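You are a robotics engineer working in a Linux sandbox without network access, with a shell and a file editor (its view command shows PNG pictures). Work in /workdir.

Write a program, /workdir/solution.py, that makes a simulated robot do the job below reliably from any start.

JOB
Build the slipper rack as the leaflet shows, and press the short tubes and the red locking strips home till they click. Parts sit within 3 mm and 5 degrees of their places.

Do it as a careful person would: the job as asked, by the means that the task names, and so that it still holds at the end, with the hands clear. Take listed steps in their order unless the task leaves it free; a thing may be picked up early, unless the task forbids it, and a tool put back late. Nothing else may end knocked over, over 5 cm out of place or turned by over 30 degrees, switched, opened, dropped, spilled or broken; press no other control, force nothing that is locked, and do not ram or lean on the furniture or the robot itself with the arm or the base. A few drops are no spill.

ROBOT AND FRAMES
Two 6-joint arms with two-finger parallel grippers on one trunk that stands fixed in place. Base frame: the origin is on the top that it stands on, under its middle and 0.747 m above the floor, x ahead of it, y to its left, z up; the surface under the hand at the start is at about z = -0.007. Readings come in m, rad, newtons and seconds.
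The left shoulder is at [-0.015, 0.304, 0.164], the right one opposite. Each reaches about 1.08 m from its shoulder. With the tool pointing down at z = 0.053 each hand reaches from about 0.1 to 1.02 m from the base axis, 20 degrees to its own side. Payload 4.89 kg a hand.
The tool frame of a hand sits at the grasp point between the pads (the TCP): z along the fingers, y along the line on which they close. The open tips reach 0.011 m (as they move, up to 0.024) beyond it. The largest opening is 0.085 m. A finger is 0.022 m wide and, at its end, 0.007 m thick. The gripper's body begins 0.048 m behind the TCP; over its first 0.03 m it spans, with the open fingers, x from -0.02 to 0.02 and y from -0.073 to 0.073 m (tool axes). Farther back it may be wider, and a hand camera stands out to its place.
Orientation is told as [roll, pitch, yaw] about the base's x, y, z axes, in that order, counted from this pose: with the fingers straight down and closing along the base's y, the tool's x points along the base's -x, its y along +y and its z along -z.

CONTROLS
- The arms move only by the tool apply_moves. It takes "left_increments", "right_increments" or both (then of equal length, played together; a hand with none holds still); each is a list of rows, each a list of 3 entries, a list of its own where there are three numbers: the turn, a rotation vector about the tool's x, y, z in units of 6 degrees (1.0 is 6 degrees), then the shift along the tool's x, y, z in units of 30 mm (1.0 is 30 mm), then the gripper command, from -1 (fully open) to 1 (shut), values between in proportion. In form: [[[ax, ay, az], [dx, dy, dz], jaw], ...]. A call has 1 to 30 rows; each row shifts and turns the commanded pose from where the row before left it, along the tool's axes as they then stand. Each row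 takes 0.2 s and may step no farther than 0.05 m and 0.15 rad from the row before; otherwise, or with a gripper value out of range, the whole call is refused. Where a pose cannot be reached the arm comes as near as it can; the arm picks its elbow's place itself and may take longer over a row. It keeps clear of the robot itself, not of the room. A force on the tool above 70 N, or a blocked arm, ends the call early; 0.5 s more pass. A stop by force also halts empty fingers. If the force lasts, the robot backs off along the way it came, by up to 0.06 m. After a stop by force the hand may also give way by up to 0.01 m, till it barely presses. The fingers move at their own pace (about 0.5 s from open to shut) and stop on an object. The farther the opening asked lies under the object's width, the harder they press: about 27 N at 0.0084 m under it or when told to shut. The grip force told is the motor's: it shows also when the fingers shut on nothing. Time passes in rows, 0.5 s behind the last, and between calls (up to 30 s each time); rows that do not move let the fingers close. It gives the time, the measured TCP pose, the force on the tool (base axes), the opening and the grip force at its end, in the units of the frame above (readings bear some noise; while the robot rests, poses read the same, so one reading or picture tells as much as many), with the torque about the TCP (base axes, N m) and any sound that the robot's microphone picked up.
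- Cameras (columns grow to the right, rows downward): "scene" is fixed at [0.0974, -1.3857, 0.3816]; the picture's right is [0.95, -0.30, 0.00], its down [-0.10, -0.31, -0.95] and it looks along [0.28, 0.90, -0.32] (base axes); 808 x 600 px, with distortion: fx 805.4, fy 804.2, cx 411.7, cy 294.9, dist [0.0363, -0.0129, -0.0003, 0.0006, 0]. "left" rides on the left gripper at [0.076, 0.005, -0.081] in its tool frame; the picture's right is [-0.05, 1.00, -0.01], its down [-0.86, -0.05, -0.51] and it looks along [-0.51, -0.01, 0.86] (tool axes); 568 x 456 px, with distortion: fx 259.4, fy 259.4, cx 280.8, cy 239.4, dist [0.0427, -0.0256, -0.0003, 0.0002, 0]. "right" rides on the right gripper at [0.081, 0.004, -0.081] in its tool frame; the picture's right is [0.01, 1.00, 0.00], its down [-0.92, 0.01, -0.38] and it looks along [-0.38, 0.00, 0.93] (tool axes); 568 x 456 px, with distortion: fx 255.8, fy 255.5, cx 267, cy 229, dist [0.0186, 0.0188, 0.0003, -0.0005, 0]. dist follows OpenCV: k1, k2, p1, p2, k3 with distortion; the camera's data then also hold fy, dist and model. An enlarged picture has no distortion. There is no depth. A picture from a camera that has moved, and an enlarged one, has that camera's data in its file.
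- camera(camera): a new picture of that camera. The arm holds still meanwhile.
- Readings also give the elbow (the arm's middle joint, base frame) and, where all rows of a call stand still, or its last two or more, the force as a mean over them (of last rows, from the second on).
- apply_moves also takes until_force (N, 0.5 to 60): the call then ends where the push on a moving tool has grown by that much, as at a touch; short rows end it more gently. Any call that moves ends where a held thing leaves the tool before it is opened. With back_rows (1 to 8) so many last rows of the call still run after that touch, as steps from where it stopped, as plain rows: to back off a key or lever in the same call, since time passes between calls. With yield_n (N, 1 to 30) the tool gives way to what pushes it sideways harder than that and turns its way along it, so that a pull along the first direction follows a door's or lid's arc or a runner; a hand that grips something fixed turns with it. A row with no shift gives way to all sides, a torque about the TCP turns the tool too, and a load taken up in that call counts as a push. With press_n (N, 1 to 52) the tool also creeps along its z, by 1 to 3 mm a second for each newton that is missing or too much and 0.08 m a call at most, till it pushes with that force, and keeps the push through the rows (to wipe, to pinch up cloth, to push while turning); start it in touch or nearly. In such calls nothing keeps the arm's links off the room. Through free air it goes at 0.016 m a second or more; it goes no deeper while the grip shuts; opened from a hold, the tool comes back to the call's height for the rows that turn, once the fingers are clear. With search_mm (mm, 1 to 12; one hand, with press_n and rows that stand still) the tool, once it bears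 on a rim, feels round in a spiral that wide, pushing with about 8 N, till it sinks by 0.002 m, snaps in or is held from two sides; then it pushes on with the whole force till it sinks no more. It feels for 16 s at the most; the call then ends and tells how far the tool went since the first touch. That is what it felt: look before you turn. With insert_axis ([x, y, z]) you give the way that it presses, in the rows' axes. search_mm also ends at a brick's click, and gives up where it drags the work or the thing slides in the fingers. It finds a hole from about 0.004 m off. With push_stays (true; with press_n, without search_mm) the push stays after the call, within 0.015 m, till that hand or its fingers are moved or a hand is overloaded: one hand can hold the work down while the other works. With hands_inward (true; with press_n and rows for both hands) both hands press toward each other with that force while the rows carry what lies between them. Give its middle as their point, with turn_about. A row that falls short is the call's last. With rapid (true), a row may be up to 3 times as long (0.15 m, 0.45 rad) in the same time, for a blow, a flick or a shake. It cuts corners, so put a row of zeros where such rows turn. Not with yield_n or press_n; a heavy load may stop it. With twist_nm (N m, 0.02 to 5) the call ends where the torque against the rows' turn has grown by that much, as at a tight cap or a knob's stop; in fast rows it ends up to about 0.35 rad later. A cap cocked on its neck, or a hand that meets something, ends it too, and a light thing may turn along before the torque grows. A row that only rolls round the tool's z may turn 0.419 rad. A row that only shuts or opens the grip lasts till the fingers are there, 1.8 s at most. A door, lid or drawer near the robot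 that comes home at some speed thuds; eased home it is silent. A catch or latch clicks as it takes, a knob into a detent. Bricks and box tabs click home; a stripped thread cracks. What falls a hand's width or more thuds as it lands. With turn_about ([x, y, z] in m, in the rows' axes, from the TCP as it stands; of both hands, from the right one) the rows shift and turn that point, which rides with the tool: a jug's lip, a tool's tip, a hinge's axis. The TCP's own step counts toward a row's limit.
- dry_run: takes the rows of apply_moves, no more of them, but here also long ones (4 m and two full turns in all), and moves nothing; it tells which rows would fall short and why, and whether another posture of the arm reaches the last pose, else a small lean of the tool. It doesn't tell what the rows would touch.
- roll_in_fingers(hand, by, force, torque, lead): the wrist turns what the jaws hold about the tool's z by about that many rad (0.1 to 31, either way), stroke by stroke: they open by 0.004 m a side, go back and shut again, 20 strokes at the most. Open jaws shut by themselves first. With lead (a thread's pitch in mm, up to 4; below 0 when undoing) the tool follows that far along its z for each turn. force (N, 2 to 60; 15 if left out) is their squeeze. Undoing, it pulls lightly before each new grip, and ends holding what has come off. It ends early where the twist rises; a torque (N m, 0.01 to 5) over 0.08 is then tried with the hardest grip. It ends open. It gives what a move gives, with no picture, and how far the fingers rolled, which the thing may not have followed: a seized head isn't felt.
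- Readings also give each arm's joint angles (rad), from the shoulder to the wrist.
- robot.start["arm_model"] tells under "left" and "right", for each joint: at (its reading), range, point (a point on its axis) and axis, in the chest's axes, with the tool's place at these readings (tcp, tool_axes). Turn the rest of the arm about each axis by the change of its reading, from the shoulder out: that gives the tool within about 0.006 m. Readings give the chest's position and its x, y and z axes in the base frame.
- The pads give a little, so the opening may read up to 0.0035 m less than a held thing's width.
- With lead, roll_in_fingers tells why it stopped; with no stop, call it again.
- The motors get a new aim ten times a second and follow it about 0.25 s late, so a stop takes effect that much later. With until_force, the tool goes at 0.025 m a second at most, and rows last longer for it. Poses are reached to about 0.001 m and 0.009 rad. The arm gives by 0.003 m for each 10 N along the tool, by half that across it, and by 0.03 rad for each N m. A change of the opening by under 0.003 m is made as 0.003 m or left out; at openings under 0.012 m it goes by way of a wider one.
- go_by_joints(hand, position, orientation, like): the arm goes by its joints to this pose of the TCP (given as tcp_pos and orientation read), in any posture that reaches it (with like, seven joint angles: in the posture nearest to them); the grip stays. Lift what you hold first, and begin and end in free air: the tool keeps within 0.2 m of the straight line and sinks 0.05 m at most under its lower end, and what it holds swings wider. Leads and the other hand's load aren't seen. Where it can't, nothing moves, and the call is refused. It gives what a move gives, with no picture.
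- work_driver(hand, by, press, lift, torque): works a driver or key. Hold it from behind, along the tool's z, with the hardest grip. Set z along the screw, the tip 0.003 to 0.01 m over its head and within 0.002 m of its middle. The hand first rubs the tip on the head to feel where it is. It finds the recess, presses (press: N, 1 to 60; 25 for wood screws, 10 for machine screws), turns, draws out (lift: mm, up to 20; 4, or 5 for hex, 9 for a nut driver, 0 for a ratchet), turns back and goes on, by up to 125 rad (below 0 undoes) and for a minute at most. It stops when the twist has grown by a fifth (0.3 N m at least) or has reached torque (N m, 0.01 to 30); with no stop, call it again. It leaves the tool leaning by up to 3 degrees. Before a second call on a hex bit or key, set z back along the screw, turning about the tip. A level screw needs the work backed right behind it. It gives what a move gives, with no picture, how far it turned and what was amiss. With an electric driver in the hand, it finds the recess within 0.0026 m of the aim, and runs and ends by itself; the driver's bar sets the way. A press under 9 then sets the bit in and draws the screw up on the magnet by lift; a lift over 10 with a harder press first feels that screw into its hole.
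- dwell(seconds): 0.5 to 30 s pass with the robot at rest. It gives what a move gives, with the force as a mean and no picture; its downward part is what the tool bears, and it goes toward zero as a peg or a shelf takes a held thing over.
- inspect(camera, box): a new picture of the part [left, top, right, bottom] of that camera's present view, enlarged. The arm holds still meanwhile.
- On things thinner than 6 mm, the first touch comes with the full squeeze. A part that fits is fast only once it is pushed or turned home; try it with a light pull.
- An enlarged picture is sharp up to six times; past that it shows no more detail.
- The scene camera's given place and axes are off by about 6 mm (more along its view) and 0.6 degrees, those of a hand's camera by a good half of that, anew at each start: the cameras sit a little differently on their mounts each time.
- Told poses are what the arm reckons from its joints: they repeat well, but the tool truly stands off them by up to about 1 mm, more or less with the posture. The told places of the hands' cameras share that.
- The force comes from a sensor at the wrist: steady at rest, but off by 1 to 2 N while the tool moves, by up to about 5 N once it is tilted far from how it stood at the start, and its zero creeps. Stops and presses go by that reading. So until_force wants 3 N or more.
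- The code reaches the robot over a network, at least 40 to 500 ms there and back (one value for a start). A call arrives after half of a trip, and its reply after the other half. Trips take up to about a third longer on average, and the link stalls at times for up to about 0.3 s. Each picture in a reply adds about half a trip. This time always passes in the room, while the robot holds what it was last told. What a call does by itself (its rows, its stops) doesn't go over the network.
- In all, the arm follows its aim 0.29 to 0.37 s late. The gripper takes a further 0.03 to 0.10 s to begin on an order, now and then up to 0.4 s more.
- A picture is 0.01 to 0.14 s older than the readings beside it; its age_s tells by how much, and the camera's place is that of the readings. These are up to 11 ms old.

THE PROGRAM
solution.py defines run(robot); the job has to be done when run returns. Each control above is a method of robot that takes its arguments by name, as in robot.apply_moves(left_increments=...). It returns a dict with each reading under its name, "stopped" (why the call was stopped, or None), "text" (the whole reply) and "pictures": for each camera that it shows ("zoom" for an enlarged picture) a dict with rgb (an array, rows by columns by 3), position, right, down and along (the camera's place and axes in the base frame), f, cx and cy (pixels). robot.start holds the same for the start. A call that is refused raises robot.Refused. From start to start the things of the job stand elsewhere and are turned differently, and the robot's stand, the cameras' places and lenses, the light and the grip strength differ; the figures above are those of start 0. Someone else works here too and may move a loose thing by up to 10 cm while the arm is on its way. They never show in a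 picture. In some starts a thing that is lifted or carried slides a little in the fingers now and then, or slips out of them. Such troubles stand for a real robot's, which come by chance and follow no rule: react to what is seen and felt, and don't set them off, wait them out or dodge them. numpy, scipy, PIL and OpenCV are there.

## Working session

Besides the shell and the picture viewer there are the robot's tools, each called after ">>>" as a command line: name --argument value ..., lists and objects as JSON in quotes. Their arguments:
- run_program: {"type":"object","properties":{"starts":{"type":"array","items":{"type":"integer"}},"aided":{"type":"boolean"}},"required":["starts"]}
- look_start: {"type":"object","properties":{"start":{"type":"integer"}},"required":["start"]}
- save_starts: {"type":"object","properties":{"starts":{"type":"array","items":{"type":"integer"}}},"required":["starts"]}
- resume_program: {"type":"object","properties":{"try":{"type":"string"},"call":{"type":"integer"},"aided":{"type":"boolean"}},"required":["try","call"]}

Start 0 reads:
t: 0.0
left_tcp_pos: [0.4744, -0.0085, 0.2833]
left_orientation: [0.0, 0.0, 0.0]
left_wrist_force: [0.0, 0.0, 0.0]
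left_ft_torque: [0.0, 0.0, 0.0]
left_grip_width: 0.0852
left_finger_force: 0.1
left_joint angles: [0.576, 0.22, 0.0, 1.487, 1.707, 1.571, 0.576]
left_elbow: [0.1339, 0.364, 0.579]
right_tcp_pos: [0.2072, -0.9248, 0.3533]
right_orientation: [0.0, 0.0, 0.0]
right_wrist_force: [0.0, 0.0, 0.0]
right_ft_torque: [0.0, 0.0, 0.0]
right_grip_width: 0.0852
right_finger_force: 0.0
right_joint angles: [-1.546, 0.038, 0.0, 1.515, 1.553, 1.571, -1.545]
right_elbow: [0.0679, -0.436, 0.5891]
chest position: [-0.0001, 0.0001, 0.1641]
chest axes: [[1.0, 0.0004, 0.0], [-0.0004, 1.0, 0.0], [0.0, 0.0, 1.0]]
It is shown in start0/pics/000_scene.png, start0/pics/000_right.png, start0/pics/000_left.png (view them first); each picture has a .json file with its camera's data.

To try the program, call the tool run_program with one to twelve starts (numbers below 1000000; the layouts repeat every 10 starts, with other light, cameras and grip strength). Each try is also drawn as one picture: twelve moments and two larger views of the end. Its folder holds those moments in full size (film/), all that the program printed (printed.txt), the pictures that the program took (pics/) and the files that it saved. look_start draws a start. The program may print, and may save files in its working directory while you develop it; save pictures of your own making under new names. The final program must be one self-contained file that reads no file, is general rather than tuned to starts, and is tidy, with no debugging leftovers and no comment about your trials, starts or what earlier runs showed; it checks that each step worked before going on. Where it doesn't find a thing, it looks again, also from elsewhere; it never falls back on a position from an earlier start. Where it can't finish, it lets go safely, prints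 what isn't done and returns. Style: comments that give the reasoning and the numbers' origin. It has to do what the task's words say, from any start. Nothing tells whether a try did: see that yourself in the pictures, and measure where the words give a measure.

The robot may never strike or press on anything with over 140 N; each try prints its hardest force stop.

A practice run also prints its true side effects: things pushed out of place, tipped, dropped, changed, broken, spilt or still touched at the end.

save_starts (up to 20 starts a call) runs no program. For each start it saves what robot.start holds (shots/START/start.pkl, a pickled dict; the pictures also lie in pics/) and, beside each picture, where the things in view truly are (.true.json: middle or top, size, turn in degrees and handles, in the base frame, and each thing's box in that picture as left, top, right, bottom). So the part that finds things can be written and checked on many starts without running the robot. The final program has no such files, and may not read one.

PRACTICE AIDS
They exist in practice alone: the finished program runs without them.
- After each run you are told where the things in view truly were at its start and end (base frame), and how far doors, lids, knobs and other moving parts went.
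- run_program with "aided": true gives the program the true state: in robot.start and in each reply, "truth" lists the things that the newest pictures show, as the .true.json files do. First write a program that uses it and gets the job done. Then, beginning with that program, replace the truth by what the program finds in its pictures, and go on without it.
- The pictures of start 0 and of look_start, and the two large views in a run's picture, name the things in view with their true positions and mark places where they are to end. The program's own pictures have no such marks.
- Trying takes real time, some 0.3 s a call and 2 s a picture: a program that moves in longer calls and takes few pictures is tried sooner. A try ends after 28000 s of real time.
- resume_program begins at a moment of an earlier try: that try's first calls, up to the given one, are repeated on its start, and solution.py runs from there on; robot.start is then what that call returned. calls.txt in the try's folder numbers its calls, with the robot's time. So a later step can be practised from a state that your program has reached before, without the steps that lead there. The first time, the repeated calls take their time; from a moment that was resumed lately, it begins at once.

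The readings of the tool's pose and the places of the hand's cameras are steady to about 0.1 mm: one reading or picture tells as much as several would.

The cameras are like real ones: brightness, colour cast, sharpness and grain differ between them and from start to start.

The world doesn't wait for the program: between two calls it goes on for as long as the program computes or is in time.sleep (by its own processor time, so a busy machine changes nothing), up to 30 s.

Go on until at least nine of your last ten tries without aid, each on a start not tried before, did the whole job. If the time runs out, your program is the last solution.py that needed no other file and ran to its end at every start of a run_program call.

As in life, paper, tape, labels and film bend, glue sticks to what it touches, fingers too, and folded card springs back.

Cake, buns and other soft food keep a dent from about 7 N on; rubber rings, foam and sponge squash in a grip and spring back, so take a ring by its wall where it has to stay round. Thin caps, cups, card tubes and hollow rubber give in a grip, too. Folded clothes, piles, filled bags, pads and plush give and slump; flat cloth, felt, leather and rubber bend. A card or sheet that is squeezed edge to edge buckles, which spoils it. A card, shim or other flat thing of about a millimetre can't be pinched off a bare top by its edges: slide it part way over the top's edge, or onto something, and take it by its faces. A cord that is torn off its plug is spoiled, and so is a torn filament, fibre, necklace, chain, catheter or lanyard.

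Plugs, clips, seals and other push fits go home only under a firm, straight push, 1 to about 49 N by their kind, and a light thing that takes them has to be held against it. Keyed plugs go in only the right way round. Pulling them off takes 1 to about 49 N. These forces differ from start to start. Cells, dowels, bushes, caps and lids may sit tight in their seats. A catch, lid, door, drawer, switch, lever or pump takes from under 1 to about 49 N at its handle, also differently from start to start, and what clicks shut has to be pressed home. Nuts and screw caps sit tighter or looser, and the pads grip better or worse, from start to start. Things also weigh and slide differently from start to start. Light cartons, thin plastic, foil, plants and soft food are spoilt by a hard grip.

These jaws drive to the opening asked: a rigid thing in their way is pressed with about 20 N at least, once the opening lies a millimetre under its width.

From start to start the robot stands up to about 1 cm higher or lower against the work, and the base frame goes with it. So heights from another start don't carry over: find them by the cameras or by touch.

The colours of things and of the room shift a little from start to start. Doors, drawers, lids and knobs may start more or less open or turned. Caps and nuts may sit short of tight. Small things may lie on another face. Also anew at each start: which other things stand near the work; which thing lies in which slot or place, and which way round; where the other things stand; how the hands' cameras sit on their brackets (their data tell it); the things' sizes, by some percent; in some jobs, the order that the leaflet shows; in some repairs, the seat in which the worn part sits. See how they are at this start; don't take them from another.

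```bash
cd /workdir; ls -laR . | head -50; cat start0/pics/*.json; nproc; free -g; python3 -c "import cv2, numpy, scipy; print(cv2.__version__, numpy.__version__, scipy.__version__)"
```

```text
.:
total 16
drwxr-xr-x  4 agent agent 4096 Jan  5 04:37 .
drwxr-xr-x 22 root  root  4096 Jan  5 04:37 ..
drwxr-xr-x  2 agent agent 4096 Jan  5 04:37 pics
drwxr-xr-x  3 agent agent 4096 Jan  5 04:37 start0

./pics:
total 8
drwxr-xr-x 2 agent agent 4096 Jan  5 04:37 .
drwxr-xr-x 4 agent agent 4096 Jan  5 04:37 ..

./start0:
total 12
drwxr-xr-x 3 agent agent 4096 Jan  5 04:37 .
drwxr-xr-x 4 agent agent 4096 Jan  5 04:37 ..
drwxr-xr-x 2 agent agent 4096 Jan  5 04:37 pics

./start0/pics:
total 1224
drwxr-xr-x 2 agent agent   4096 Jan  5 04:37 .
drwxr-xr-x 3 agent agent   4096 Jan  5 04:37 ..
-rw-r--r-- 1 agent agent    279 Jan  1  1970 000_left.json
-rw-r--r-- 1 agent agent 312896 Jan  1  1970 000_left.png
-rw-r--r-- 1 agent agent    276 Jan  1  1970 000_right.json
-rw-r--r-- 1 agent agent 314024 Jan  1  1970 000_right.png
-rw-r--r-- 1 agent agent    276 Jan  1  1970 000_scene.json
-rw-r--r-- 1 agent agent 601595 Jan  1  1970 000_scene.png
{"position": [0.3996, -0.0047, 0.3625], "right": [0.0482, 0.9987, 0.0134], "down": [0.8615, -0.0484, 0.5055], "along": [0.5054, -0.0128, -0.8628], "f": 259.4, "cx": 280.8, "cy": 239.4, "fy": 259.4, "dist": [0.0427, -0.0256, -0.0003, 0.0002, 0], "model": "radial", "age_s": 0.042}{"position": [0.1274, -0.9207, 0.4349], "right": [-0.0126, 0.9999, -0.003], "down": [0.9251, 0.0128, 0.3796], "along": [0.3796, 0.002, -0.9251], "f": 255.8, "cx": 267.0, "cy": 229.0, "fy": 255.5, "dist": [0.0186, 0.0188, 0.0003, -0.0005, 0], "model": "radial", "age_s": 0.033}{"position": [0.0974, -1.3857, 0.3816], "right": [0.955, -0.2967, 0.0], "down": [-0.0952, -0.3065, -0.9471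], "along": [0.281, 0.9045, -0.3209], "f": 805.4, "cx": 411.7, "cy": 294.9, "fy": 804.2, "dist": [0.0363, -0.0129, -0.0003, 0.0006, 0], "model": "radial", "age_s": 0.061}2
               total        used        free      shared  buff/cache   available
Mem:               3           0           3           0           0           3
Swap:              0           0           0
4.12.0 2.3.5 1.16.1
```

View /workdir/start0/pics/000_scene.png

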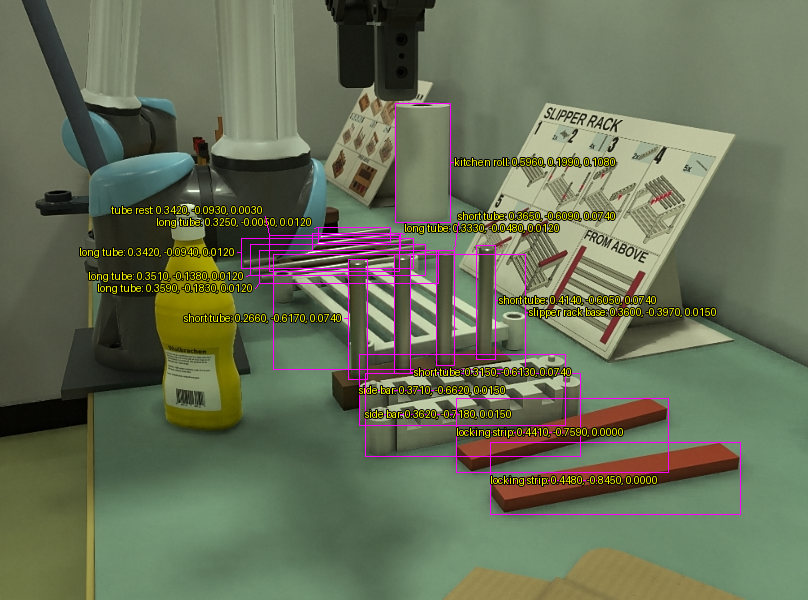

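View /workdir/start0/pics/000_left.png

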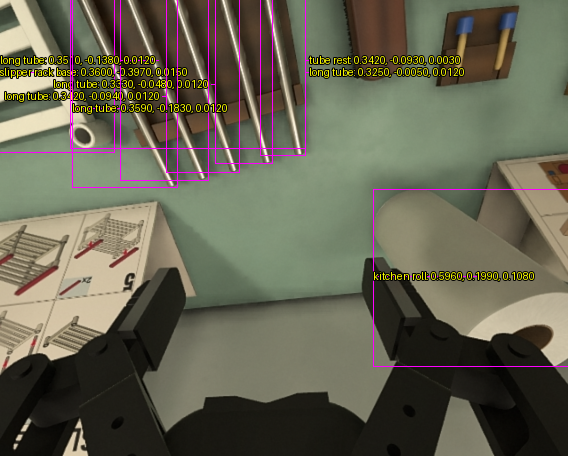

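View /workdir/start0/pics/000_right.png

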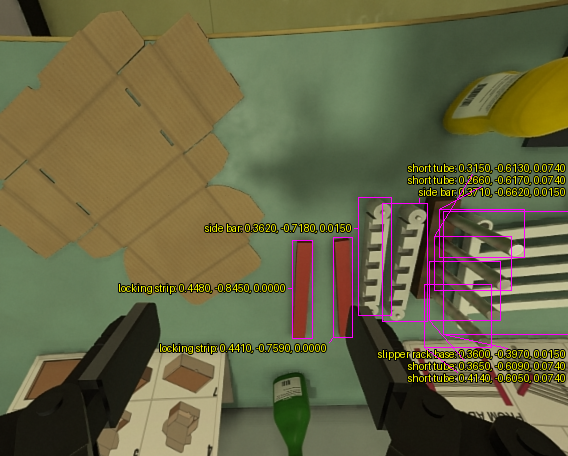

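>>> save_starts --starts '[0,1,2,3,4,5,6,7,8,9,10,11,12,13,14,15,16,17,18,19]'

```text
shots/0: start.pkl, pics/000_scene.true.json, pics/000_right.true.json, pics/000_left.true.json
shots/1: start.pkl, pics/000_scene.true.json, pics/000_right.true.json, pics/000_left.true.json
shots/2: start.pkl, pics/000_scene.true.json, pics/000_right.true.json, pics/000_left.true.json
shots/3: start.pkl, pics/000_scene.true.json, pics/000_right.true.json, pics/000_left.true.json
shots/4: start.pkl, pics/000_scene.true.json, pics/000_right.true.json, pics/000_left.true.json
shots/5: start.pkl, pics/000_scene.true.json, pics/000_right.true.json, pics/000_left.true.json
shots/6: start.pkl, pics/000_scene.true.json, pics/000_right.true.json, pics/000_left.true.json
shots/7: start.pkl, pics/000_scene.true.json, pics/000_right.true.json, pics/000_left.true.json
shots/8: start.pkl, pics/000_scene.true.json, pics/000_right.true.json, pics/000_left.true.json
shots/9: start.pkl, pics/000_scene.true.json, pics/000_right.true.json, pics/000_left.true.json
shots/10: start.pkl, pics/000_scene.true.json, pics/000_right.true.json, pics/000_left.true.json
shots/11: start.pkl, pics/000_scene.true.json, pics/000_right.true.json, pics/000_left.true.json
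shots/12: start.pkl, pics/000_scene.true.json, pics/000_right.true.json, pics/000_left.true.json
shots/13: start.pkl, pics/000_scene.true.json, pics/000_right.true.json, pics/000_left.true.json
shots/14: start.pkl, pics/000_scene.true.json, pics/000_right.true.json, pics/000_left.true.json
shots/15: start.pkl, pics/000_scene.true.json, pics/000_right.true.json, pics/000_left.true.json
shots/16: start.pkl, pics/000_scene.true.json, pics/000_right.true.json, pics/000_left.true.json
shots/17: start.pkl, pics/000_scene.true.json, pics/000_right.true.json, pics/000_left.true.json
shots/18: start.pkl, pics/000_scene.true.json, pics/000_right.true.json, pics/000_left.true.json
shots/19: start.pkl, pics/000_scene.true.json, pics/000_right.true.json, pics/000_left.true.json
```

```bash
cd /workdir; ls shots/0 shots/0/pics; python3 -c "
import json,pickle
for c in ['scene','left','right']:
    d=json.load(open(f'shots/0/pics/000_{c}.true.json'))
    print(c,type(d))
    if isinstance(d,dict):
        for k,v in d.items():
            if isinstance(v,list):
                for x in v: print(k,x)
            else: print(k,v)
    else:
        for x in d: print(x)
s=pickle.load(open('shots/0/start.pkl','rb'))
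for k,v in s.items():
    if k!='pictures': print(k,':',v)
print({k:(v.shape if k=='rgb' else v) for k,v in s['pictures']['left'].items()})
"
```

```text
shots/0:
pics
start.pkl

shots/0/pics:
000_left.json
000_left.png
000_left.true.json
000_right.json
000_right.png
000_right.true.json
000_scene.json
000_scene.png
000_scene.true.json
scene <class 'dict'>
time_s 0.0
things {'name': 'slipper rack base', 'centre': [0.36, -0.397, 0.015], 'size': [0.326, 0.233, 0.043], 'yaw': -81.0, 'tilt': 0, 'foot_top_z': [-0.007, 0.036], 'box': [273, 254, 525, 369]}
things {'name': 'side bar', 'centre': [0.371, -0.662, 0.015], 'size': [0.028, 0.233, 0.043], 'yaw': -87.0, 'tilt': 0, 'foot_top_z': [-0.007, 0.036], 'box': [359, 354, 565, 425]}
things {'name': 'side bar', 'centre': [0.362, -0.718, 0.015], 'size': [0.028, 0.233, 0.043], 'yaw': -85.0, 'tilt': 0, 'foot_top_z': [-0.007, 0.036], 'box': [365, 373, 580, 456]}
things {'name': 'long tube', 'centre': [0.325, -0.005, 0.012], 'size': [0.307, 0.013, 0.013], 'yaw': -169.0, 'tilt': 11, 'foot_top_z': [0.005, 0.02], 'box': [318, 227, 390, 242]}
things {'name': 'long tube', 'centre': [0.333, -0.048, 0.012], 'size': [0.307, 0.013, 0.013], 'yaw': -169.0, 'tilt': 11, 'foot_top_z': [0.005, 0.02], 'box': [312, 233, 400, 250]}
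things {'name': 'long tube', 'centre': [0.342, -0.094, 0.012], 'size': [0.307, 0.013, 0.013], 'yaw': -169.0, 'tilt': 11, 'foot_top_z': [0.005, 0.02], 'box': [241, 238, 413, 268]}
things {'name': 'long tube', 'centre': [0.351, -0.138, 0.012], 'size': [0.307, 0.013, 0.013], 'yaw': -169.0, 'tilt': 11, 'foot_top_z': [0.005, 0.02], 'box': [250, 244, 425, 275]}
things {'name': 'long tube', 'centre': [0.359, -0.183, 0.012], 'size': [0.307, 0.013, 0.013], 'yaw': -169.0, 'tilt': 11, 'foot_top_z': [0.005, 0.02], 'box': [259, 250, 438, 283]}
things {'name': 'short tube', 'centre': [0.266, -0.617, 0.074], 'size': [0.017, 0.017, 0.151], 'yaw': -124.0, 'tilt': 0, 'foot_top_z': [-0.002, 0.15], 'box': [348, 259, 367, 379]}
things {'name': 'short tube', 'centre': [0.315, -0.613, 0.074], 'size': [0.017, 0.017, 0.151], 'yaw': 39.0, 'tilt': 0, 'foot_top_z': [-0.002, 0.15], 'box': [394, 254, 410, 373]}
things {'name': 'short tube', 'centre': [0.365, -0.609, 0.074], 'size': [0.017, 0.017, 0.151], 'yaw': 168.0, 'tilt': 0, 'foot_top_z': [-0.002, 0.15], 'box': [436, 250, 454, 365]}
things {'name': 'short tube', 'centre': [0.414, -0.605, 0.074], 'size': [0.017, 0.017, 0.151], 'yaw': -121.0, 'tilt': 0, 'foot_top_z': [-0.002, 0.15], 'box': [476, 245, 495, 359]}
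things {'name': 'locking strip', 'centre': [0.441, -0.759, 0.0], 'size': [0.028, 0.233, 0.013], 'yaw': -80.0, 'tilt': 0, 'foot_top_z': [-0.007, 0.006], 'box': [456, 398, 668, 472]}
things {'name': 'locking strip', 'centre': [0.448, -0.845, 0.0], 'size': [0.028, 0.233, 0.013], 'yaw': -89.0, 'tilt': 0, 'foot_top_z': [-0.007, 0.006], 'box': [490, 442, 740, 514]}
things {'name': 'kitchen roll', 'centre': [0.596, 0.199, 0.108], 'size': [0.112, 0.112, 0.23], 'yaw': -18.0, 'tilt': 0, 'foot_top_z': [-0.007, 0.223], 'box': [395, 103, 450, 222]}
things {'name': 'tube rest', 'centre': [0.342, -0.093, 0.003], 'size': [0.216, 0.194, 0.019], 'yaw': -79.0, 'tilt': 0, 'foot_top_z': [-0.007, 0.012], 'box': [269, 235, 399, 271]}
left <class 'dict'>
time_s 0.0
things {'name': 'slipper rack base', 'centre': [0.36, -0.397, 0.015], 'size': [0.326, 0.233, 0.043], 'yaw': -81.0, 'tilt': 0, 'foot_top_z': [-0.007, 0.036], 'box': [-32, -12, 114, 152]}
things {'name': 'side bar', 'centre': [0.371, -0.662, 0.015], 'size': [0.028, 0.233, 0.043], 'yaw': -87.0, 'tilt': 0, 'foot_top_z': [-0.007, 0.036]}
things {'name': 'side bar', 'centre': [0.362, -0.718, 0.015], 'size': [0.028, 0.233, 0.043], 'yaw': -85.0, 'tilt': 0, 'foot_top_z': [-0.007, 0.036]}
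things {'name': 'long tube', 'centre': [0.325, -0.005, 0.012], 'size': [0.307, 0.013, 0.013], 'yaw': -169.0, 'tilt': 11, 'foot_top_z': [0.005, 0.02], 'box': [260, -13, 305, 155]}
things {'name': 'long tube', 'centre': [0.333, -0.048, 0.012], 'size': [0.307, 0.013, 0.013], 'yaw': -169.0, 'tilt': 11, 'foot_top_z': [0.005, 0.02], 'box': [215, -13, 272, 163]}
things {'name': 'long tube', 'centre': [0.342, -0.094, 0.012], 'size': [0.307, 0.013, 0.013], 'yaw': -169.0, 'tilt': 11, 'foot_top_z': [0.005, 0.02], 'box': [166, -13, 239, 172]}
things {'name': 'long tube', 'centre': [0.351, -0.138, 0.012], 'size': [0.307, 0.013, 0.013], 'yaw': -169.0, 'tilt': 11, 'foot_top_z': [0.005, 0.02], 'box': [120, -13, 208, 180]}
things {'name': 'long tube', 'centre': [0.359, -0.183, 0.012], 'size': [0.307, 0.013, 0.013], 'yaw': -169.0, 'tilt': 11, 'foot_top_z': [0.005, 0.02], 'box': [72, -13, 177, 187]}
things {'name': 'short tube', 'centre': [0.266, -0.617, 0.074], 'size': [0.017, 0.017, 0.151], 'yaw': -124.0, 'tilt': 0, 'foot_top_z': [-0.002, 0.15]}
things {'name': 'short tube', 'centre': [0.315, -0.613, 0.074], 'size': [0.017, 0.017, 0.151], 'yaw': 39.0, 'tilt': 0, 'foot_top_z': [-0.002, 0.15]}
things {'name': 'short tube', 'centre': [0.365, -0.609, 0.074], 'size': [0.017, 0.017, 0.151], 'yaw': 168.0, 'tilt': 0, 'foot_top_z': [-0.002, 0.15]}
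things {'name': 'short tube', 'centre': [0.414, -0.605, 0.074], 'size': [0.017, 0.017, 0.151], 'yaw': -121.0, 'tilt': 0, 'foot_top_z': [-0.002, 0.15]}
things {'name': 'locking strip', 'centre': [0.441, -0.759, 0.0], 'size': [0.028, 0.233, 0.013], 'yaw': -80.0, 'tilt': 0, 'foot_top_z': [-0.007, 0.006]}
things {'name': 'locking strip', 'centre': [0.448, -0.845, 0.0], 'size': [0.028, 0.233, 0.013], 'yaw': -89.0, 'tilt': 0, 'foot_top_z': [-0.007, 0.006]}
things {'name': 'kitchen roll', 'centre': [0.596, 0.199, 0.108], 'size': [0.112, 0.112, 0.23], 'yaw': -18.0, 'tilt': 0, 'foot_top_z': [-0.007, 0.223], 'box': [373, 189, 594, 366]}
things {'name': 'tube rest', 'centre': [0.342, -0.093, 0.003], 'size': [0.216, 0.194, 0.019], 'yaw': -79.0, 'tilt': 0, 'foot_top_z': [-0.007, 0.012], 'box': [70, -13, 305, 148]}
right <class 'dict'>
time_s 0.0
things {'name': 'slipper rack base', 'centre': [0.36, -0.397, 0.015], 'size': [0.326, 0.233, 0.043], 'yaw': -81.0, 'tilt': 0, 'foot_top_z': [-0.007, 0.036], 'box': [443, 211, 572, 334]}
things {'name': 'side bar', 'centre': [0.371, -0.662, 0.015], 'size': [0.028, 0.233, 0.043], 'yaw': -87.0, 'tilt': 0, 'foot_top_z': [-0.007, 0.036], 'box': [382, 203, 427, 321]}
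things {'name': 'side bar', 'centre': [0.362, -0.718, 0.015], 'size': [0.028, 0.233, 0.043], 'yaw': -85.0, 'tilt': 0, 'foot_top_z': [-0.007, 0.036], 'box': [358, 197, 391, 315]}
things {'name': 'long tube', 'centre': [0.325, -0.005, 0.012], 'size': [0.307, 0.013, 0.013], 'yaw': -169.0, 'tilt': 11, 'foot_top_z': [0.005, 0.02]}
things {'name': 'long tube', 'centre': [0.333, -0.048, 0.012], 'size': [0.307, 0.013, 0.013], 'yaw': -169.0, 'tilt': 11, 'foot_top_z': [0.005, 0.02]}
things {'name': 'long tube', 'centre': [0.342, -0.094, 0.012], 'size': [0.307, 0.013, 0.013], 'yaw': -169.0, 'tilt': 11, 'foot_top_z': [0.005, 0.02]}
things {'name': 'long tube', 'centre': [0.351, -0.138, 0.012], 'size': [0.307, 0.013, 0.013], 'yaw': -169.0, 'tilt': 11, 'foot_top_z': [0.005, 0.02]}
things {'name': 'long tube', 'centre': [0.359, -0.183, 0.012], 'size': [0.307, 0.013, 0.013], 'yaw': -169.0, 'tilt': 11, 'foot_top_z': [0.005, 0.02]}
things {'name': 'short tube', 'centre': [0.266, -0.617, 0.074], 'size': [0.017, 0.017, 0.151], 'yaw': -124.0, 'tilt': 0, 'foot_top_z': [-0.002, 0.15], 'box': [439, 209, 524, 257]}
things {'name': 'short tube', 'centre': [0.315, -0.613, 0.074], 'size': [0.017, 0.017, 0.151], 'yaw': 39.0, 'tilt': 0, 'foot_top_z': [-0.002, 0.15], 'box': [434, 236, 511, 290]}
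things {'name': 'short tube', 'centre': [0.365, -0.609, 0.074], 'size': [0.017, 0.017, 0.151], 'yaw': 168.0, 'tilt': 0, 'foot_top_z': [-0.002, 0.15], 'box': [429, 261, 500, 320]}
things {'name': 'short tube', 'centre': [0.414, -0.605, 0.074], 'size': [0.017, 0.017, 0.151], 'yaw': -121.0, 'tilt': 0, 'foot_top_z': [-0.002, 0.15], 'box': [424, 284, 491, 347]}
things {'name': 'locking strip', 'centre': [0.441, -0.759, 0.0], 'size': [0.028, 0.233, 0.013], 'yaw': -80.0, 'tilt': 0, 'foot_top_z': [-0.007, 0.006], 'box': [333, 237, 352, 337]}
things {'name': 'locking strip', 'centre': [0.448, -0.845, 0.0], 'size': [0.028, 0.233, 0.013], 'yaw': -89.0, 'tilt': 0, 'foot_top_z': [-0.007, 0.006], 'box': [292, 240, 312, 338]}
things {'name': 'kitchen roll', 'centre': [0.596, 0.199, 0.108], 'size': [0.112, 0.112, 0.23], 'yaw': -18.0, 'tilt': 0, 'foot_top_z': [-0.007, 0.223]}
things {'name': 'tube rest', 'centre': [0.342, -0.093, 0.003], 'size': [0.216, 0.194, 0.019], 'yaw': -79.0, 'tilt': 0, 'foot_top_z': [-0.007, 0.012]}
stopped : None
text : t: 0.0
left_tcp_pos: [0.4744, -0.0085, 0.2833]
left_orientation: [0.0, 0.0, 0.0]
left_wrist_force: [0.0, 0.0, 0.0]
left_ft_torque: [0.0, 0.0, 0.0]
left_grip_width: 0.0852
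left_finger_force: 0.1
left_joint angles: [0.576, 0.22, 0.0, 1.487, 1.707, 1.571, 0.576]
left_elbow: [0.1339, 0.364, 0.579]
right_tcp_pos: [0.2072, -0.9248, 0.3533]
right_orientation: [0.0, 0.0, 0.0]
right_wrist_force: [0.0, 0.0, 0.0]
right_ft_torque: [0.0, 0.0, 0.0]
right_grip_width: 0.0852
right_finger_force: 0.0
right_joint angles: [-1.546, 0.038, 0.0, 1.515, 1.553, 1.571, -1.545]
right_elbow: [0.0679, -0.436, 0.5891]
chest position: [-0.0001, 0.0001, 0.1641]
chest axes: [[1.0, 0.0004, 0.0], [-0.0004, 1.0, 0.0], [0.0, 0.0, 1.0]]
t : 0.0
left_tcp_pos : [0.4744, -0.0085, 0.2833]
left_orientation : [0.0, 0.0, 0.0]
left_wrist_force : [0.0, 0.0, 0.0]
left_ft_torque : [0.0, 0.0, 0.0]
left_grip_width : 0.0852
left_finger_force : 0.1
left_joint angles : [0.576, 0.22, 0.0, 1.487, 1.707, 1.571, 0.576]
left_elbow : [0.1339, 0.364, 0.579]
right_tcp_pos : [0.2072, -0.9248, 0.3533]
right_orientation : [0.0, 0.0, 0.0]
right_wrist_force : [0.0, 0.0, 0.0]
right_ft_torque : [0.0, 0.0, 0.0]
right_grip_width : 0.0852
right_finger_force : 0.0
right_joint angles : [-1.546, 0.038, 0.0, 1.515, 1.553, 1.571, -1.545]
right_elbow : [0.0679, -0.436, 0.5891]
chest position : [-0.0001, 0.0001, 0.1641]
chest axes : [[1.0, 0.0004, 0.0], [-0.0004, 1.0, 0.0], [0.0, 0.0, 1.0]]
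arm_model : {'left': {'at': [0.57526, 0.22009, 0.0, 1.48754, 1.70763, 1.57062, 0.57544], 'range': [[-2.96706, 2.96706], [-1.65806, 1.95477], [0.0, 0.0], [0.03491, 2.86234], [-1.15192, 4.76475], [-2.96706, 2.96706], [-3.05433, 3.05433]], 'point': [[0.06, 0.42, 0.0], [-0.0151, 0.3042, 0.0], [-0.0151, 0.3042, 0.0], [0.1341, 0.3636, 0.4148], [0.4599, 0.1523, 0.3613], [0.3908, 0.0458, 0.3613], [0.4747, -0.0086, 0.2613]], 'axis': [[0.0, 0.0, -1.0], [0.5441, 0.839, 0.0], [0.0, 0.0, 0.0], [0.5441, 0.839, 0.0], [-0.5441, -0.839, 0.0], [0.839, -0.5441, 0.0], [0.0002, 0.0002, 1.0]], 'slides': [False, False, False, False, False, False, False], 'tcp': [0.4746, -0.0087, 0.1192], 'tool_axes': [[-1.0, -0.0002, 0.0002], [-0.0002, 1.0, -0.0002], [-0.0002, -0.0002, -1.0]]}, 'right': {'at': [-1.54549, 0.03857, 0.0, 1.51477, 1.55317, 1.57149, -1.54514], 'range': [[-2.96706, 2.96706], [-1.65806, 1.95477], [0.0, 0.0], [0.03491, 2.86234], [-1.15192, 4.76475], [-2.96706, 2.96706], [-3.05433, 3.05433]], 'point': [[0.06, -0.42, 0.0], [0.198, -0.4165, 0.0], [0.198, -0.4165, 0.0], [0.0674, -0.4362, 0.4247], [0.0773, -0.828, 0.4316], [0.2043, -0.8248, 0.4316], [0.2067, -0.9248, 0.3316]], 'axis': [[0.0, 0.0, 1.0], [0.9997, 0.0253, 0.0], [0.0, 0.0, 0.0], [0.9997, 0.0253, 0.0], [-0.9997, -0.0253, 0.0], [-0.0253, 0.9997, 0.0001], [-0.0007, 0.0001, -1.0]], 'slides': [False, False, False, False, False, False, False], 'tcp': [0.2066, -0.9248, 0.1895], 'tool_axes': [[-1.0, 0.0004, 0.0007], [0.0004, 1.0, 0.0001], [-0.0007, 0.0001, -1.0]]}}
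{'position': array([ 0.3996, -0.0047,  0.3625]), 'right': array([0.0482, 0.9987, 0.0134]), 'down': array([ 0.8615, -0.0484,  0.5055]), 'along': array([ 0.5054, -0.0128, -0.8628]), 'f': 259.4, 'cx': 280.8, 'cy': 239.4, 'fy': 259.4, 'dist': array([ 0.0427, -0.0256, -0.0003,  0.0002,  0.    ]), 'model': 'radial', 'age_s': 0.042, 'rgb': (456, 568, 3)}
```

```bash
cd /workdir; mkdir -p tmp; python3 -c "
from PIL import Image
ims=[Image.open(f'shots/{i}/pics/000_scene.png').resize((606,450)) for i in range(1,10)]
W=Image.new('RGB',(606*3,450*3))
for i,im in enumerate(ims): W.paste(im,((i%3)*606,(i//3)*450))
W.save('tmp/a.png')
"
```

```text
(no output)
```

View /workdir/tmp/a.png

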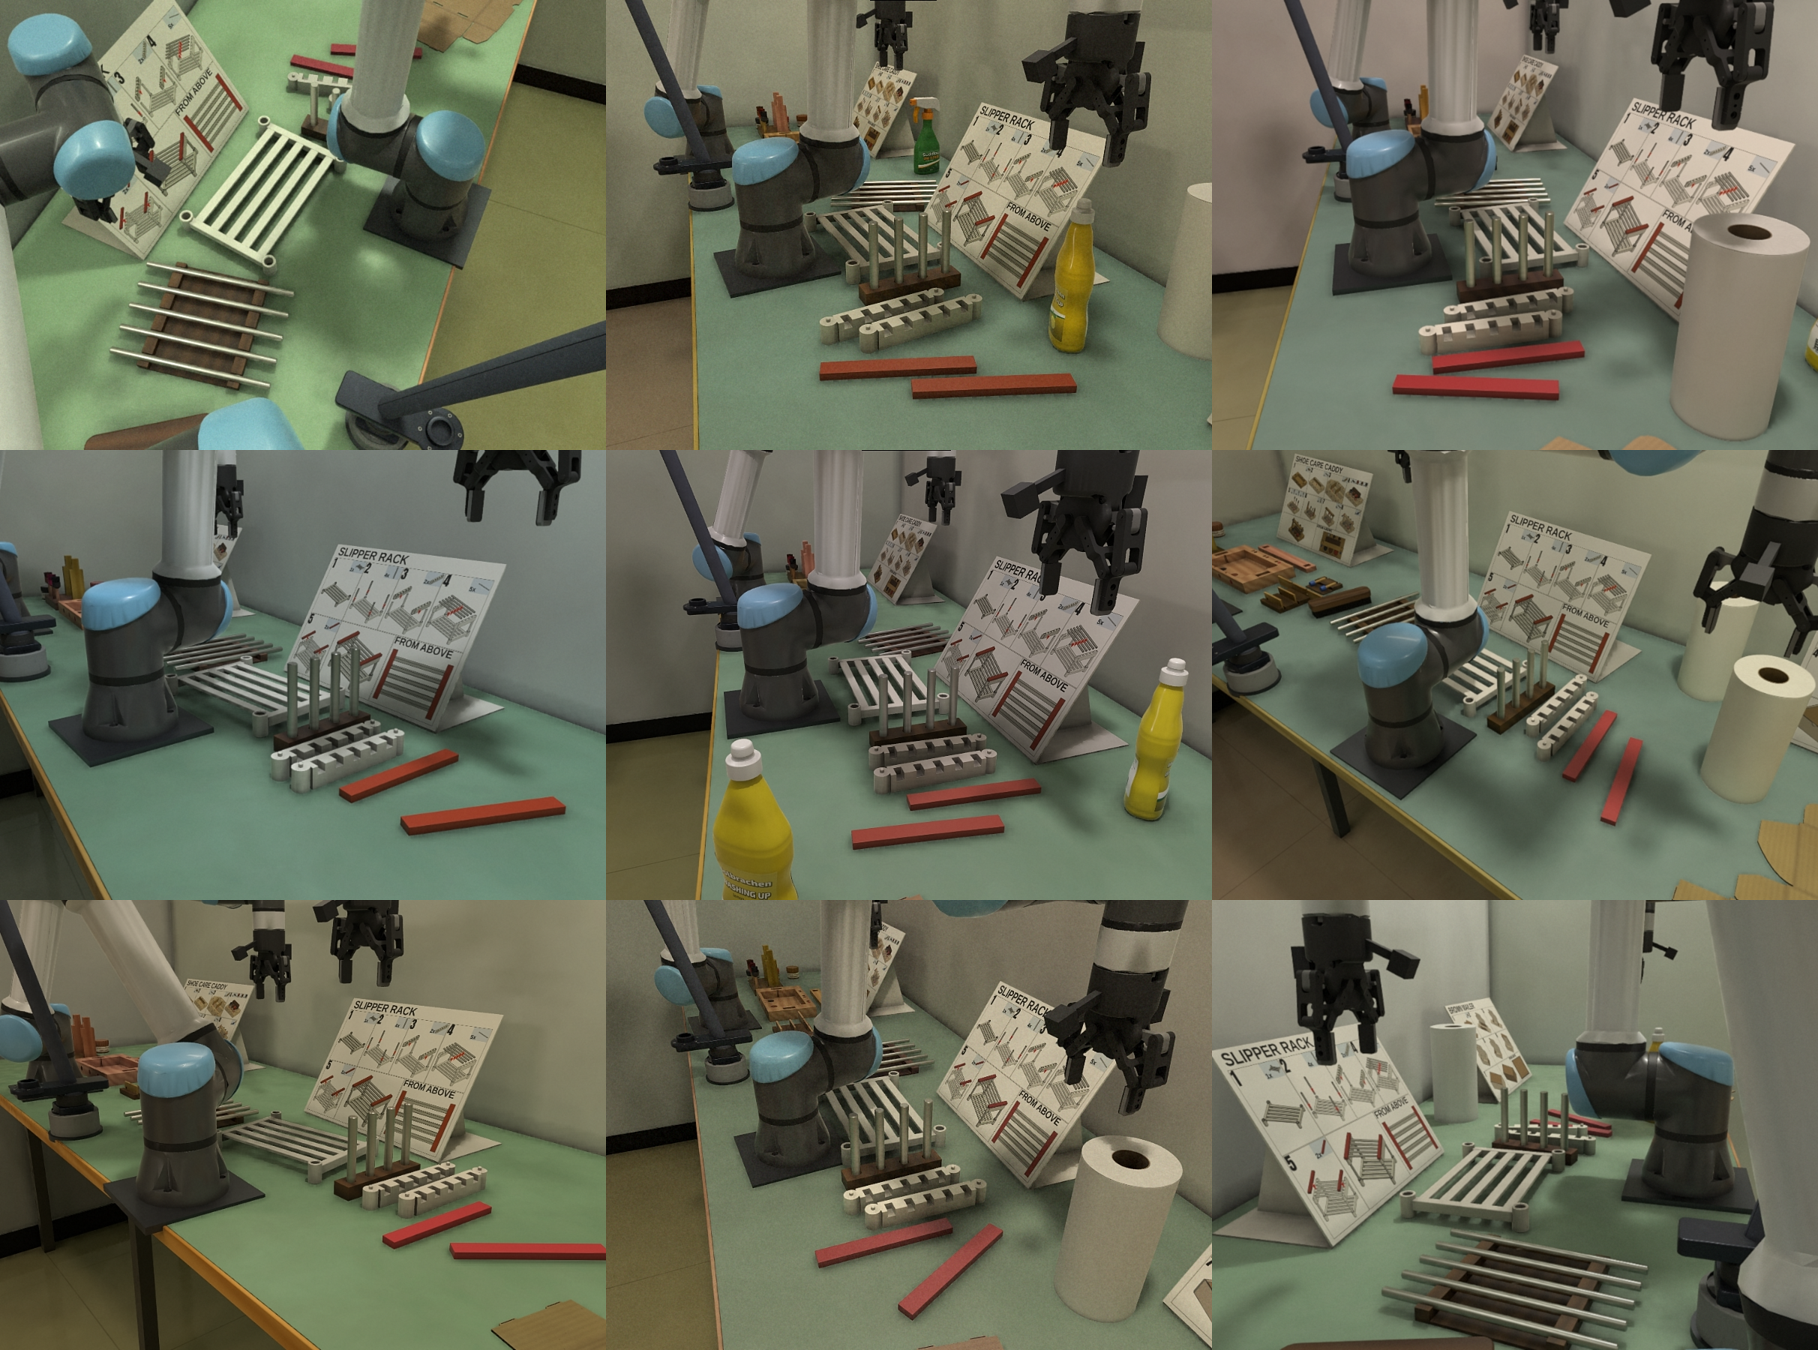

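```bash
cd /workdir; python3 -c "
import json,pickle,numpy as np
for i in range(0,13):
    T={}
    s=pickle.load(open(f'shots/{i}/start.pkl','rb'))
    d=json.load(open(f'shots/{i}/pics/000_scene.true.json'))
    print('==',i,'L',s['left_tcp_pos'],s['left_orientation'],'R',s['right_tcp_pos'],s['right_orientation'], 'cam',s['pictures']['scene']['position'], s['pictures']['right']['rgb'].shape, s['pictures']['right']['f'])
    seen={}
    out=[]
    for x in d['things']:
        n=x['name']; seen[n]=seen.get(n,0)+1
        if n=='long tube' and seen[n] not in (3,): continue
        if n=='short tube' and seen[n] not in (1,4): continue
        out.append('%s %s %s y%d'%(n[:9],x['centre'],x['size'] if seen[n] in(1,3) and i in (0,1,2,10,11) else '',x['yaw']))
    print('; '.join(out).replace(', ',',').replace('0.','.'))
"
```

```text
== 0 L [0.4744, -0.0085, 0.2833] [0.0, 0.0, 0.0] R [0.2072, -0.9248, 0.3533] [0.0, 0.0, 0.0] cam [ 0.0974 -1.3857  0.3816] (456, 568, 3) 255.8
slipper r [.36,-.397,.015] [.326,.233,.043] y-81; side bar [.371,-.662,.015] [.028,.233,.043] y-87; side bar [.362,-.718,.015]  y-85; long tube [.342,-.094,.012] [.307,.013,.013] y-169; short tub [.266,-.617,.074] [.017,.017,.151] y-124; short tub [.414,-.605,.074]  y-121; locking s [.441,-.759,.0] [.028,.233,.013] y-80; locking s [.448,-.845,.0]  y-89; kitchen r [.596,.199,.108] [.112,.112,.23] y-18; tube rest [.342,-.093,.003] [.216,.194,.019] y-79
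== 1 L [0.4664, -0.0895, 0.2593] [-0.002, -0.002, -0.002] R [0.2079, -0.9095, 0.2533] [0.0, 0.0, 0.0] cam [0.0294 0.2005 0.9543] (456, 568, 3) 237.4Traceback (most recent call last):
  File "<string>", line 14, in <module>
    out.append('%s %s %s y%d'%(n[:9],x['centre'],x['size'] if seen[n] in(1,3) and i in (0,1,2,10,11) else '',x['yaw']))
                                                 ~^^^^^^^^
KeyError: 'size'
```

>>> look_start --start 4

```text
t: 0.0
left_tcp_pos: [0.472, -0.0425, 0.2697]
left_orientation: [0.0, 0.004, -0.002]
left_wrist_force: [0.0, 0.0, 0.0]
left_ft_torque: [0.0, 0.0, 0.0]
left_grip_width: 0.0852
left_finger_force: 0.1
left_joint angles: [0.625, 0.281, 0.0, 1.443, 1.723, 1.569, 0.623]
left_elbow: [0.1519, 0.3449, 0.5721]
right_tcp_pos: [0.3506, -0.8927, 0.3487]
right_orientation: [-0.002, -0.002, 0.0]
right_wrist_force: [0.0, 0.0, 0.0]
right_ft_torque: [0.0, 0.0, 0.0]
right_grip_width: 0.0852
right_finger_force: 0.0
right_joint angles: [-1.264, 0.108, 0.0, 1.452, 1.562, 1.569, -1.264]
right_elbow: [0.081, -0.462, 0.5868]
chest position: [-0.0001, 0.0, 0.1639]
chest axes: [[1.0, 0.0, 0.0], [0.0, 1.0, 0.0], [0.0, 0.0, 1.0]]
pictures: runs/002_start4/pics/000_scene.png, runs/002_start4/pics/000_right.png, runs/002_start4/pics/000_left.png
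```

```bash
cd /workdir; python3 -c "
import json,pickle,numpy as np
for i in range(1,13):
    T={}
    s=pickle.load(open(f'shots/{i}/start.pkl','rb'))
    d=json.load(open(f'shots/{i}/pics/000_scene.true.json'))
    print('==',i,'R',s['right_tcp_pos'], s['pictures']['right']['rgb'].shape, s['pictures']['right']['f'])
    seen={}
    out=[]
    for x in d['things']:
        n=x['name']; seen[n]=seen.get(n,0)+1
        if n=='long tube' and seen[n] not in (3,): continue
        if n=='short tube' and seen[n] not in (1,4): continue
        if 'size' not in x and i==1: print(x)
        out.append('%s %s %s y%s'%(n[:7],x.get('centre'),x.get('size') if seen[n] in(1,3) and (i in (1,2,10,11) or n.startswith('slip')) else '',x.get('yaw')))
    print('; '.join(out).replace(', ',',').replace('0.','.'))
"
```

```text
== 1 R [0.2079, -0.9095, 0.2533] (456, 568, 3) 237.4
{'name': 'brown mailer left wall top', 'centre': [0.217, -0.926, -0.007], 'moves': 'turns', 'axis': [0.98, -0.2, 0.0], 'pivot': [0.216, -0.93, -0.007], 'now': 0.0, 'shut_open': [90.0, 0.0], 'box': [560, 25, 612, 51]}
{'name': 'brown mailer left inner wall', 'centre': [0.224, -0.892, -0.007], 'handles': [[0.229, -0.87, -0.007]], 'moves': 'turns', 'axis': [0.98, -0.2, 0.0], 'pivot': [0.218, -0.923, -0.007], 'now': 0.0, 'shut_open': [90.0, 0.0], 'box': [555, 27, 610, 71]}
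{'name': 'brown mailer left outer wall', 'centre': [0.21, -0.96, -0.007], 'moves': 'turns', 'axis': [0.98, -0.2, 0.0], 'pivot': [0.204, -0.991, -0.007], 'now': 0.0, 'shut_open': [90.0, 0.0], 'box': [561, 0, 631, 51]}
{'name': 'brown mailer left front ear', 'centre': [0.114, -0.946, -0.007], 'handles': [[0.123, -0.923, -0.007]], 'moves': 'turns', 'axis': [0.98, -0.2, 0.0], 'pivot': [0.106, -0.975, -0.007], 'now': -0.0, 'shut_open': [90.0, 0.0], 'box': [616, 28, 661, 59]}
slipper [.367,-.314,.012] [.301,.216,.04] y-96.0; side ba [.242,-.589,.012] [.026,.216,.04] y-89.0; side ba [.356,-.631,.012]  y-74.0; long tu [.34,-.023,.01] [.284,.012,.012] y-168.0; short t [.306,-.511,.067] [.016,.016,.14] y148.0; locking [.38,-.689,-.002] [.026,.216,.012] y-83.0; locking [.316,-.784,-.002]  y-69.0; brown m [.217,-.926,-.007] None yNone; brown m [.224,-.892,-.007] None yNone; brown m [.21,-.96,-.007] None yNone; brown m [.114,-.946,-.007] None yNone
== 2 R [0.3491, -0.9026, 0.3008] (456, 568, 3) 252.3
slipper [.267,-.418,.013] [.303,.216,.04] y-91.0; side ba [.163,-.712,.013] [.026,.216,.04] y-88.0; side ba [.208,-.758,.013]  y-88.0; long tu [.417,-.158,.011] [.285,.012,.012] y158.0; short t [.179,-.633,.068] [.016,.016,.14] y-136.0; short t [.317,-.637,.068]  y144.0; locking [.13,-.831,-.001] [.026,.216,.012] y-112.0; locking [.226,-.921,-.001]  y-112.0; washing [.394,-.872,.106] [.078,.05,.225] y-123.0; kitchen [.573,-.957,.108] [.112,.112,.23] y-17.0
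== 3 R [0.3506, -0.8903, 0.3467] (456, 568, 3) 234.4
slipper [.306,-.391,.009] [.291,.208,.038] y-88.0; side ba [.226,-.663,.009]  y-87.0; side ba [.185,-.715,.009]  y-92.0; long tu [.325,-.117,.007]  y17.0; short t [.18,-.585,.062]  y115.0; short t [.313,-.587,.062]  y-16.0; locking [.196,-.764,-.004]  y-95.0; locking [.139,-.813,-.004]  y-108.0; kitchen [.415,-.916,.105]  y-129.0; washing [.602,-.895,.103]  y87.0
== 4 R [0.3506, -0.8927, 0.3487] (456, 568, 3) 276.9
slipper [.293,-.43,.01] [.292,.209,.039] y-85.0; side ba [.245,-.705,.011]  y-88.0; side ba [.247,-.75,.011]  y-9.0; long tu [.384,-.134,.008]  y178.0; short t [.219,-.648,.064]  y13.0; short t [.353,-.642,.064]  y-161.0; locking [.287,-.812,-.003]  y-92.0; locking [.286,-.946,-.003]  y-114.0; tube re [.384,-.133,.0]  y-92.0; shine b [.33,.039,.014]  y21.0
== 5 R [0.3499, -0.8976, 0.3146] (456, 568, 3) 270.3
slipper [.281,-.409,.01] [.284,.203,.038] y-94.0; side ba [.269,-.696,.011]  y-95.0; side ba [.259,-.752,.011]  y-92.0; long tu [.438,-.139,.008]  y-169.0; short t [.21,-.631,.062]  y15.0; short t [.34,-.633,.062]  y-53.0; locking [.295,-.811,-.003]  y-97.0; locking [.199,-.864,-.003]  y-10.0; washing [.519,-.903,.104]  y42.0; tube re [.438,-.139,.0]  y-79.0
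== 6 R [0.2073, -0.9231, 0.3539] (456, 568, 3) 263.5
slipper [.307,-.337,.015] [.293,.209,.039] y-96.0; side ba [.324,-.601,.015]  y-91.0; side ba [.283,-.653,.015]  y-89.0; long tu [.366,-.052,.012]  y169.0; short t [.213,-.535,.068]  y-134.0; short t [.346,-.547,.068]  y-134.0; locking [.273,-.71,.001]  y-84.0; locking [.23,-.798,.001]  y-78.0; kitchen [.351,-.953,.11]  y29.0; tube re [.366,-.051,.004]  y-101.0
== 7 R [0.3501, -0.5219, 0.3353] (456, 568, 3) 260.6
slipper [.318,-.366,.014] [.28,.2,.037] y-76.0; side ba [.363,-.641,.014]  y-9.0; side ba [.389,-.689,.014]  y-88.0; long tu [.246,-.059,.012]  y-179.0; short t [.281,-.587,.065]  y-9.0; short t [.409,-.582,.065]  y24.0; locking [.314,-.747,.001]  y-91.0; locking [.35,-.866,.001]  y-125.0; shine b [.318,.099,.018]  y9.0; tube ho [.345,-.584,.007]  y-88.0
== 8 R [0.3494, -0.9039, 0.2917] (456, 568, 3) 237.2
slipper [.257,-.381,.016] [.314,.225,.042] y-95.0; side ba [.199,-.659,.016]  y-92.0; side ba [.217,-.714,.016]  y-95.0; long tu [.378,-.087,.014]  y177.0; short t [.135,-.588,.073]  y7.0; short t [.278,-.596,.073]  y-115.0; locking [.12,-.757,.001]  y-95.0; locking [.192,-.851,.001]  y-68.0; kitchen [.354,-.968,.11]  y-165.0; tube re [.378,-.088,.005]  y-93.0
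== 9 R [0.2069, -0.9251, 0.2842] (456, 568, 3) 277.7
slipper [.378,-.308,.01] [.284,.203,.038] y-9.0; side ba [.337,-.555,.01]  y-92.0; side ba [.366,-.616,.01]  y-77.0; long tu [.245,-.019,.008]  y174.0; short t [.287,-.487,.062]  y.0; short t [.415,-.511,.062]  y54.0; locking [.319,-.708,-.003]  y-106.0; locking [.316,-.787,-.003]  y-125.0; washing [.139,-.843,.104]  y137.0; brown m [.241,-.961,-.007]  yNone
== 10 R [0.2069, -0.925, 0.2905] (456, 568, 3) 260.6
slipper [.36,-.397,.015] [.326,.233,.043] y-81.0; side ba [.371,-.662,.015] [.028,.233,.043] y-87.0; side ba [.362,-.718,.015]  y-85.0; long tu [.342,-.094,.012] [.307,.013,.013] y-169.0; short t [.266,-.617,.074] [.017,.017,.151] y-124.0; short t [.414,-.605,.074]  y-121.0; locking [.441,-.759,.0] [.028,.233,.013] y-8.0; locking [.448,-.845,.0]  y-89.0; tube re [.342,-.093,.003] [.216,.194,.019] y-79.0; brown m [.27,-.969,-.005] None yNone
== 11 R [0.1369, -0.6569, 0.3071] (456, 568, 3) 250.2
slipper [.367,-.314,.012] [.301,.216,.04] y-96.0; side ba [.242,-.589,.012] [.026,.216,.04] y-89.0; side ba [.356,-.631,.012]  y-74.0; long tu [.34,-.023,.01] [.284,.012,.012] y-168.0; short t [.214,-.515,.067] [.016,.016,.14] y-25.0; short t [.351,-.509,.067]  y58.0; locking [.379,-.689,-.002] [.026,.216,.012] y-83.0; locking [.316,-.784,-.002]  y-69.0; tube re [.34,-.024,.001] [.2,.18,.018] y-78.0; leaflet [.607,-.293,.125] [.42,.193,.265] y-91.0
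== 12 R [0.3487, -0.9057, 0.263] (456, 568, 3) 257.2
slipper [.267,-.418,.013] [.303,.216,.04] y-91.0; side ba [.163,-.712,.013]  y-88.0; side ba [.208,-.758,.013]  y-88.0; long tu [.417,-.158,.011]  y158.0; short t [.179,-.633,.068]  y-136.0; short t [.317,-.637,.068]  y144.0; locking [.13,-.831,-.001]  y-112.0; locking [.226,-.921,-.001]  y-112.0; washing [.394,-.872,.106]  y-123.0; shoe cl [.621,.013,.106]  y6.0
```

View /workdir/runs/002_start4/pics/000_scene.png

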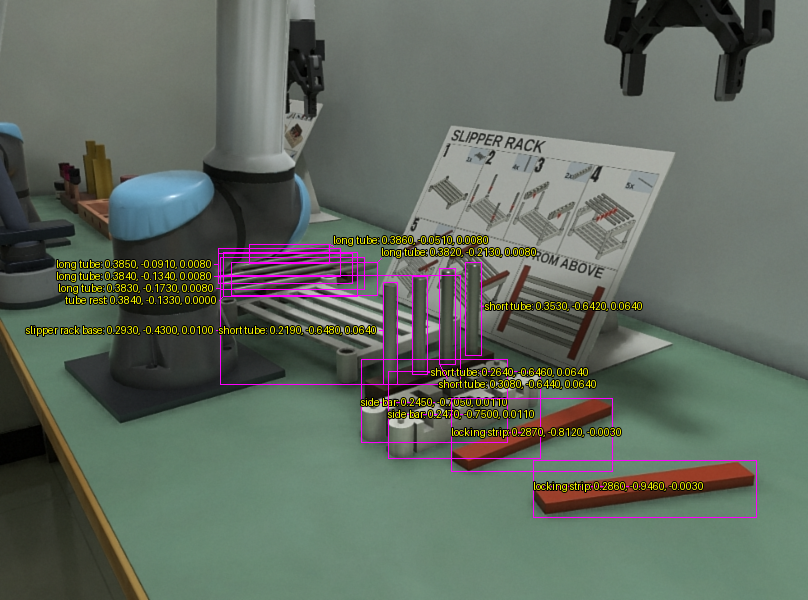

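```bash
cd /workdir; mkdir -p dev; cat > dev/lib0.py <<'EOF'
import numpy as np, cv2, pickle
from scipy.spatial.transform import Rotation as Rot
R0=np.diag([-1.,1.,-1.])
def rot_of(o): return Rot.from_euler('xyz',o).as_matrix()@R0
def down(yaw,pitch=0,roll=0): return Rot.from_euler('xyz',[roll,pitch,yaw]).as_matrix()@R0
class Arm:
    def __init__(s,robot,side,st):
        s.r=robot;s.side=side;s.st=st;s.jaw=-1
    @property
    def p(s): return np.array(s.st['last'][s.side+'_tcp_pos'])
    @property
    def R(s): return rot_of(s.st['last'][s.side+'_orientation'])
    def rows(s,p,R,step=0.04,jaw=None):
        if jaw is not None: s.jaw=jaw
        p0,Ra=s.p,s.R
        rv=Rot.from_matrix(Ra.T@R).as_rotvec()
        n=int(max(1,np.ceil(np.linalg.norm(np.array(p)-p0)/step),np.ceil(np.linalg.norm(rv)/0.13)))
        out=[];Rc=Ra
        for i in range(n):
            d=Rc.T@((np.array(p)-p0)/n)
            out.append([list(np.degrees(rv/n)/6),list(d/0.03),s.jaw])
            Rc=Rc@Rot.from_rotvec(rv/n).as_matrix()
        return out
    def go(s,p,R=None,step=0.04,jaw=None,**kw):
        if R is None: R=s.R
        rows=s.rows(p,R,step,jaw)
        for i in range(0,len(rows),30):
            r=s.r.apply_moves(**{s.side+'_increments':rows[i:i+30]},**kw)
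            s.st['last']=r
            if r['stopped']: print('stopped',r['stopped']);break
        return r
EOF
cat dev/lib0.py > solution.py; cat >> solution.py <<'EOF'
def run(robot):
    st={'last':robot.start}
    for t in robot.start['truth']: print(t)
    A=Arm(robot,'right',st)
    r=robot.inspect(camera='scene',box=[380,115,690,385])
    print(r['text'], r.keys())
    robot.inspect(camera='scene',box=[340,340,560,470])
    r=A.go([0.35,-0.75,0.35],down(0))
    print(r['text'], r.keys(), r['pictures'].keys())
    r=A.go([0.45,-0.42,0.33],down(0,-0.5))
    print(r['text'])
    r=robot.camera(camera='right')
    print(r['text'], r.keys())
    r=A.go([0.33,-0.77,0.2],down(0,0.38))
    print(r['text'])
    r=robot.camera(camera='right')
EOF
```

```text
(no output)
```

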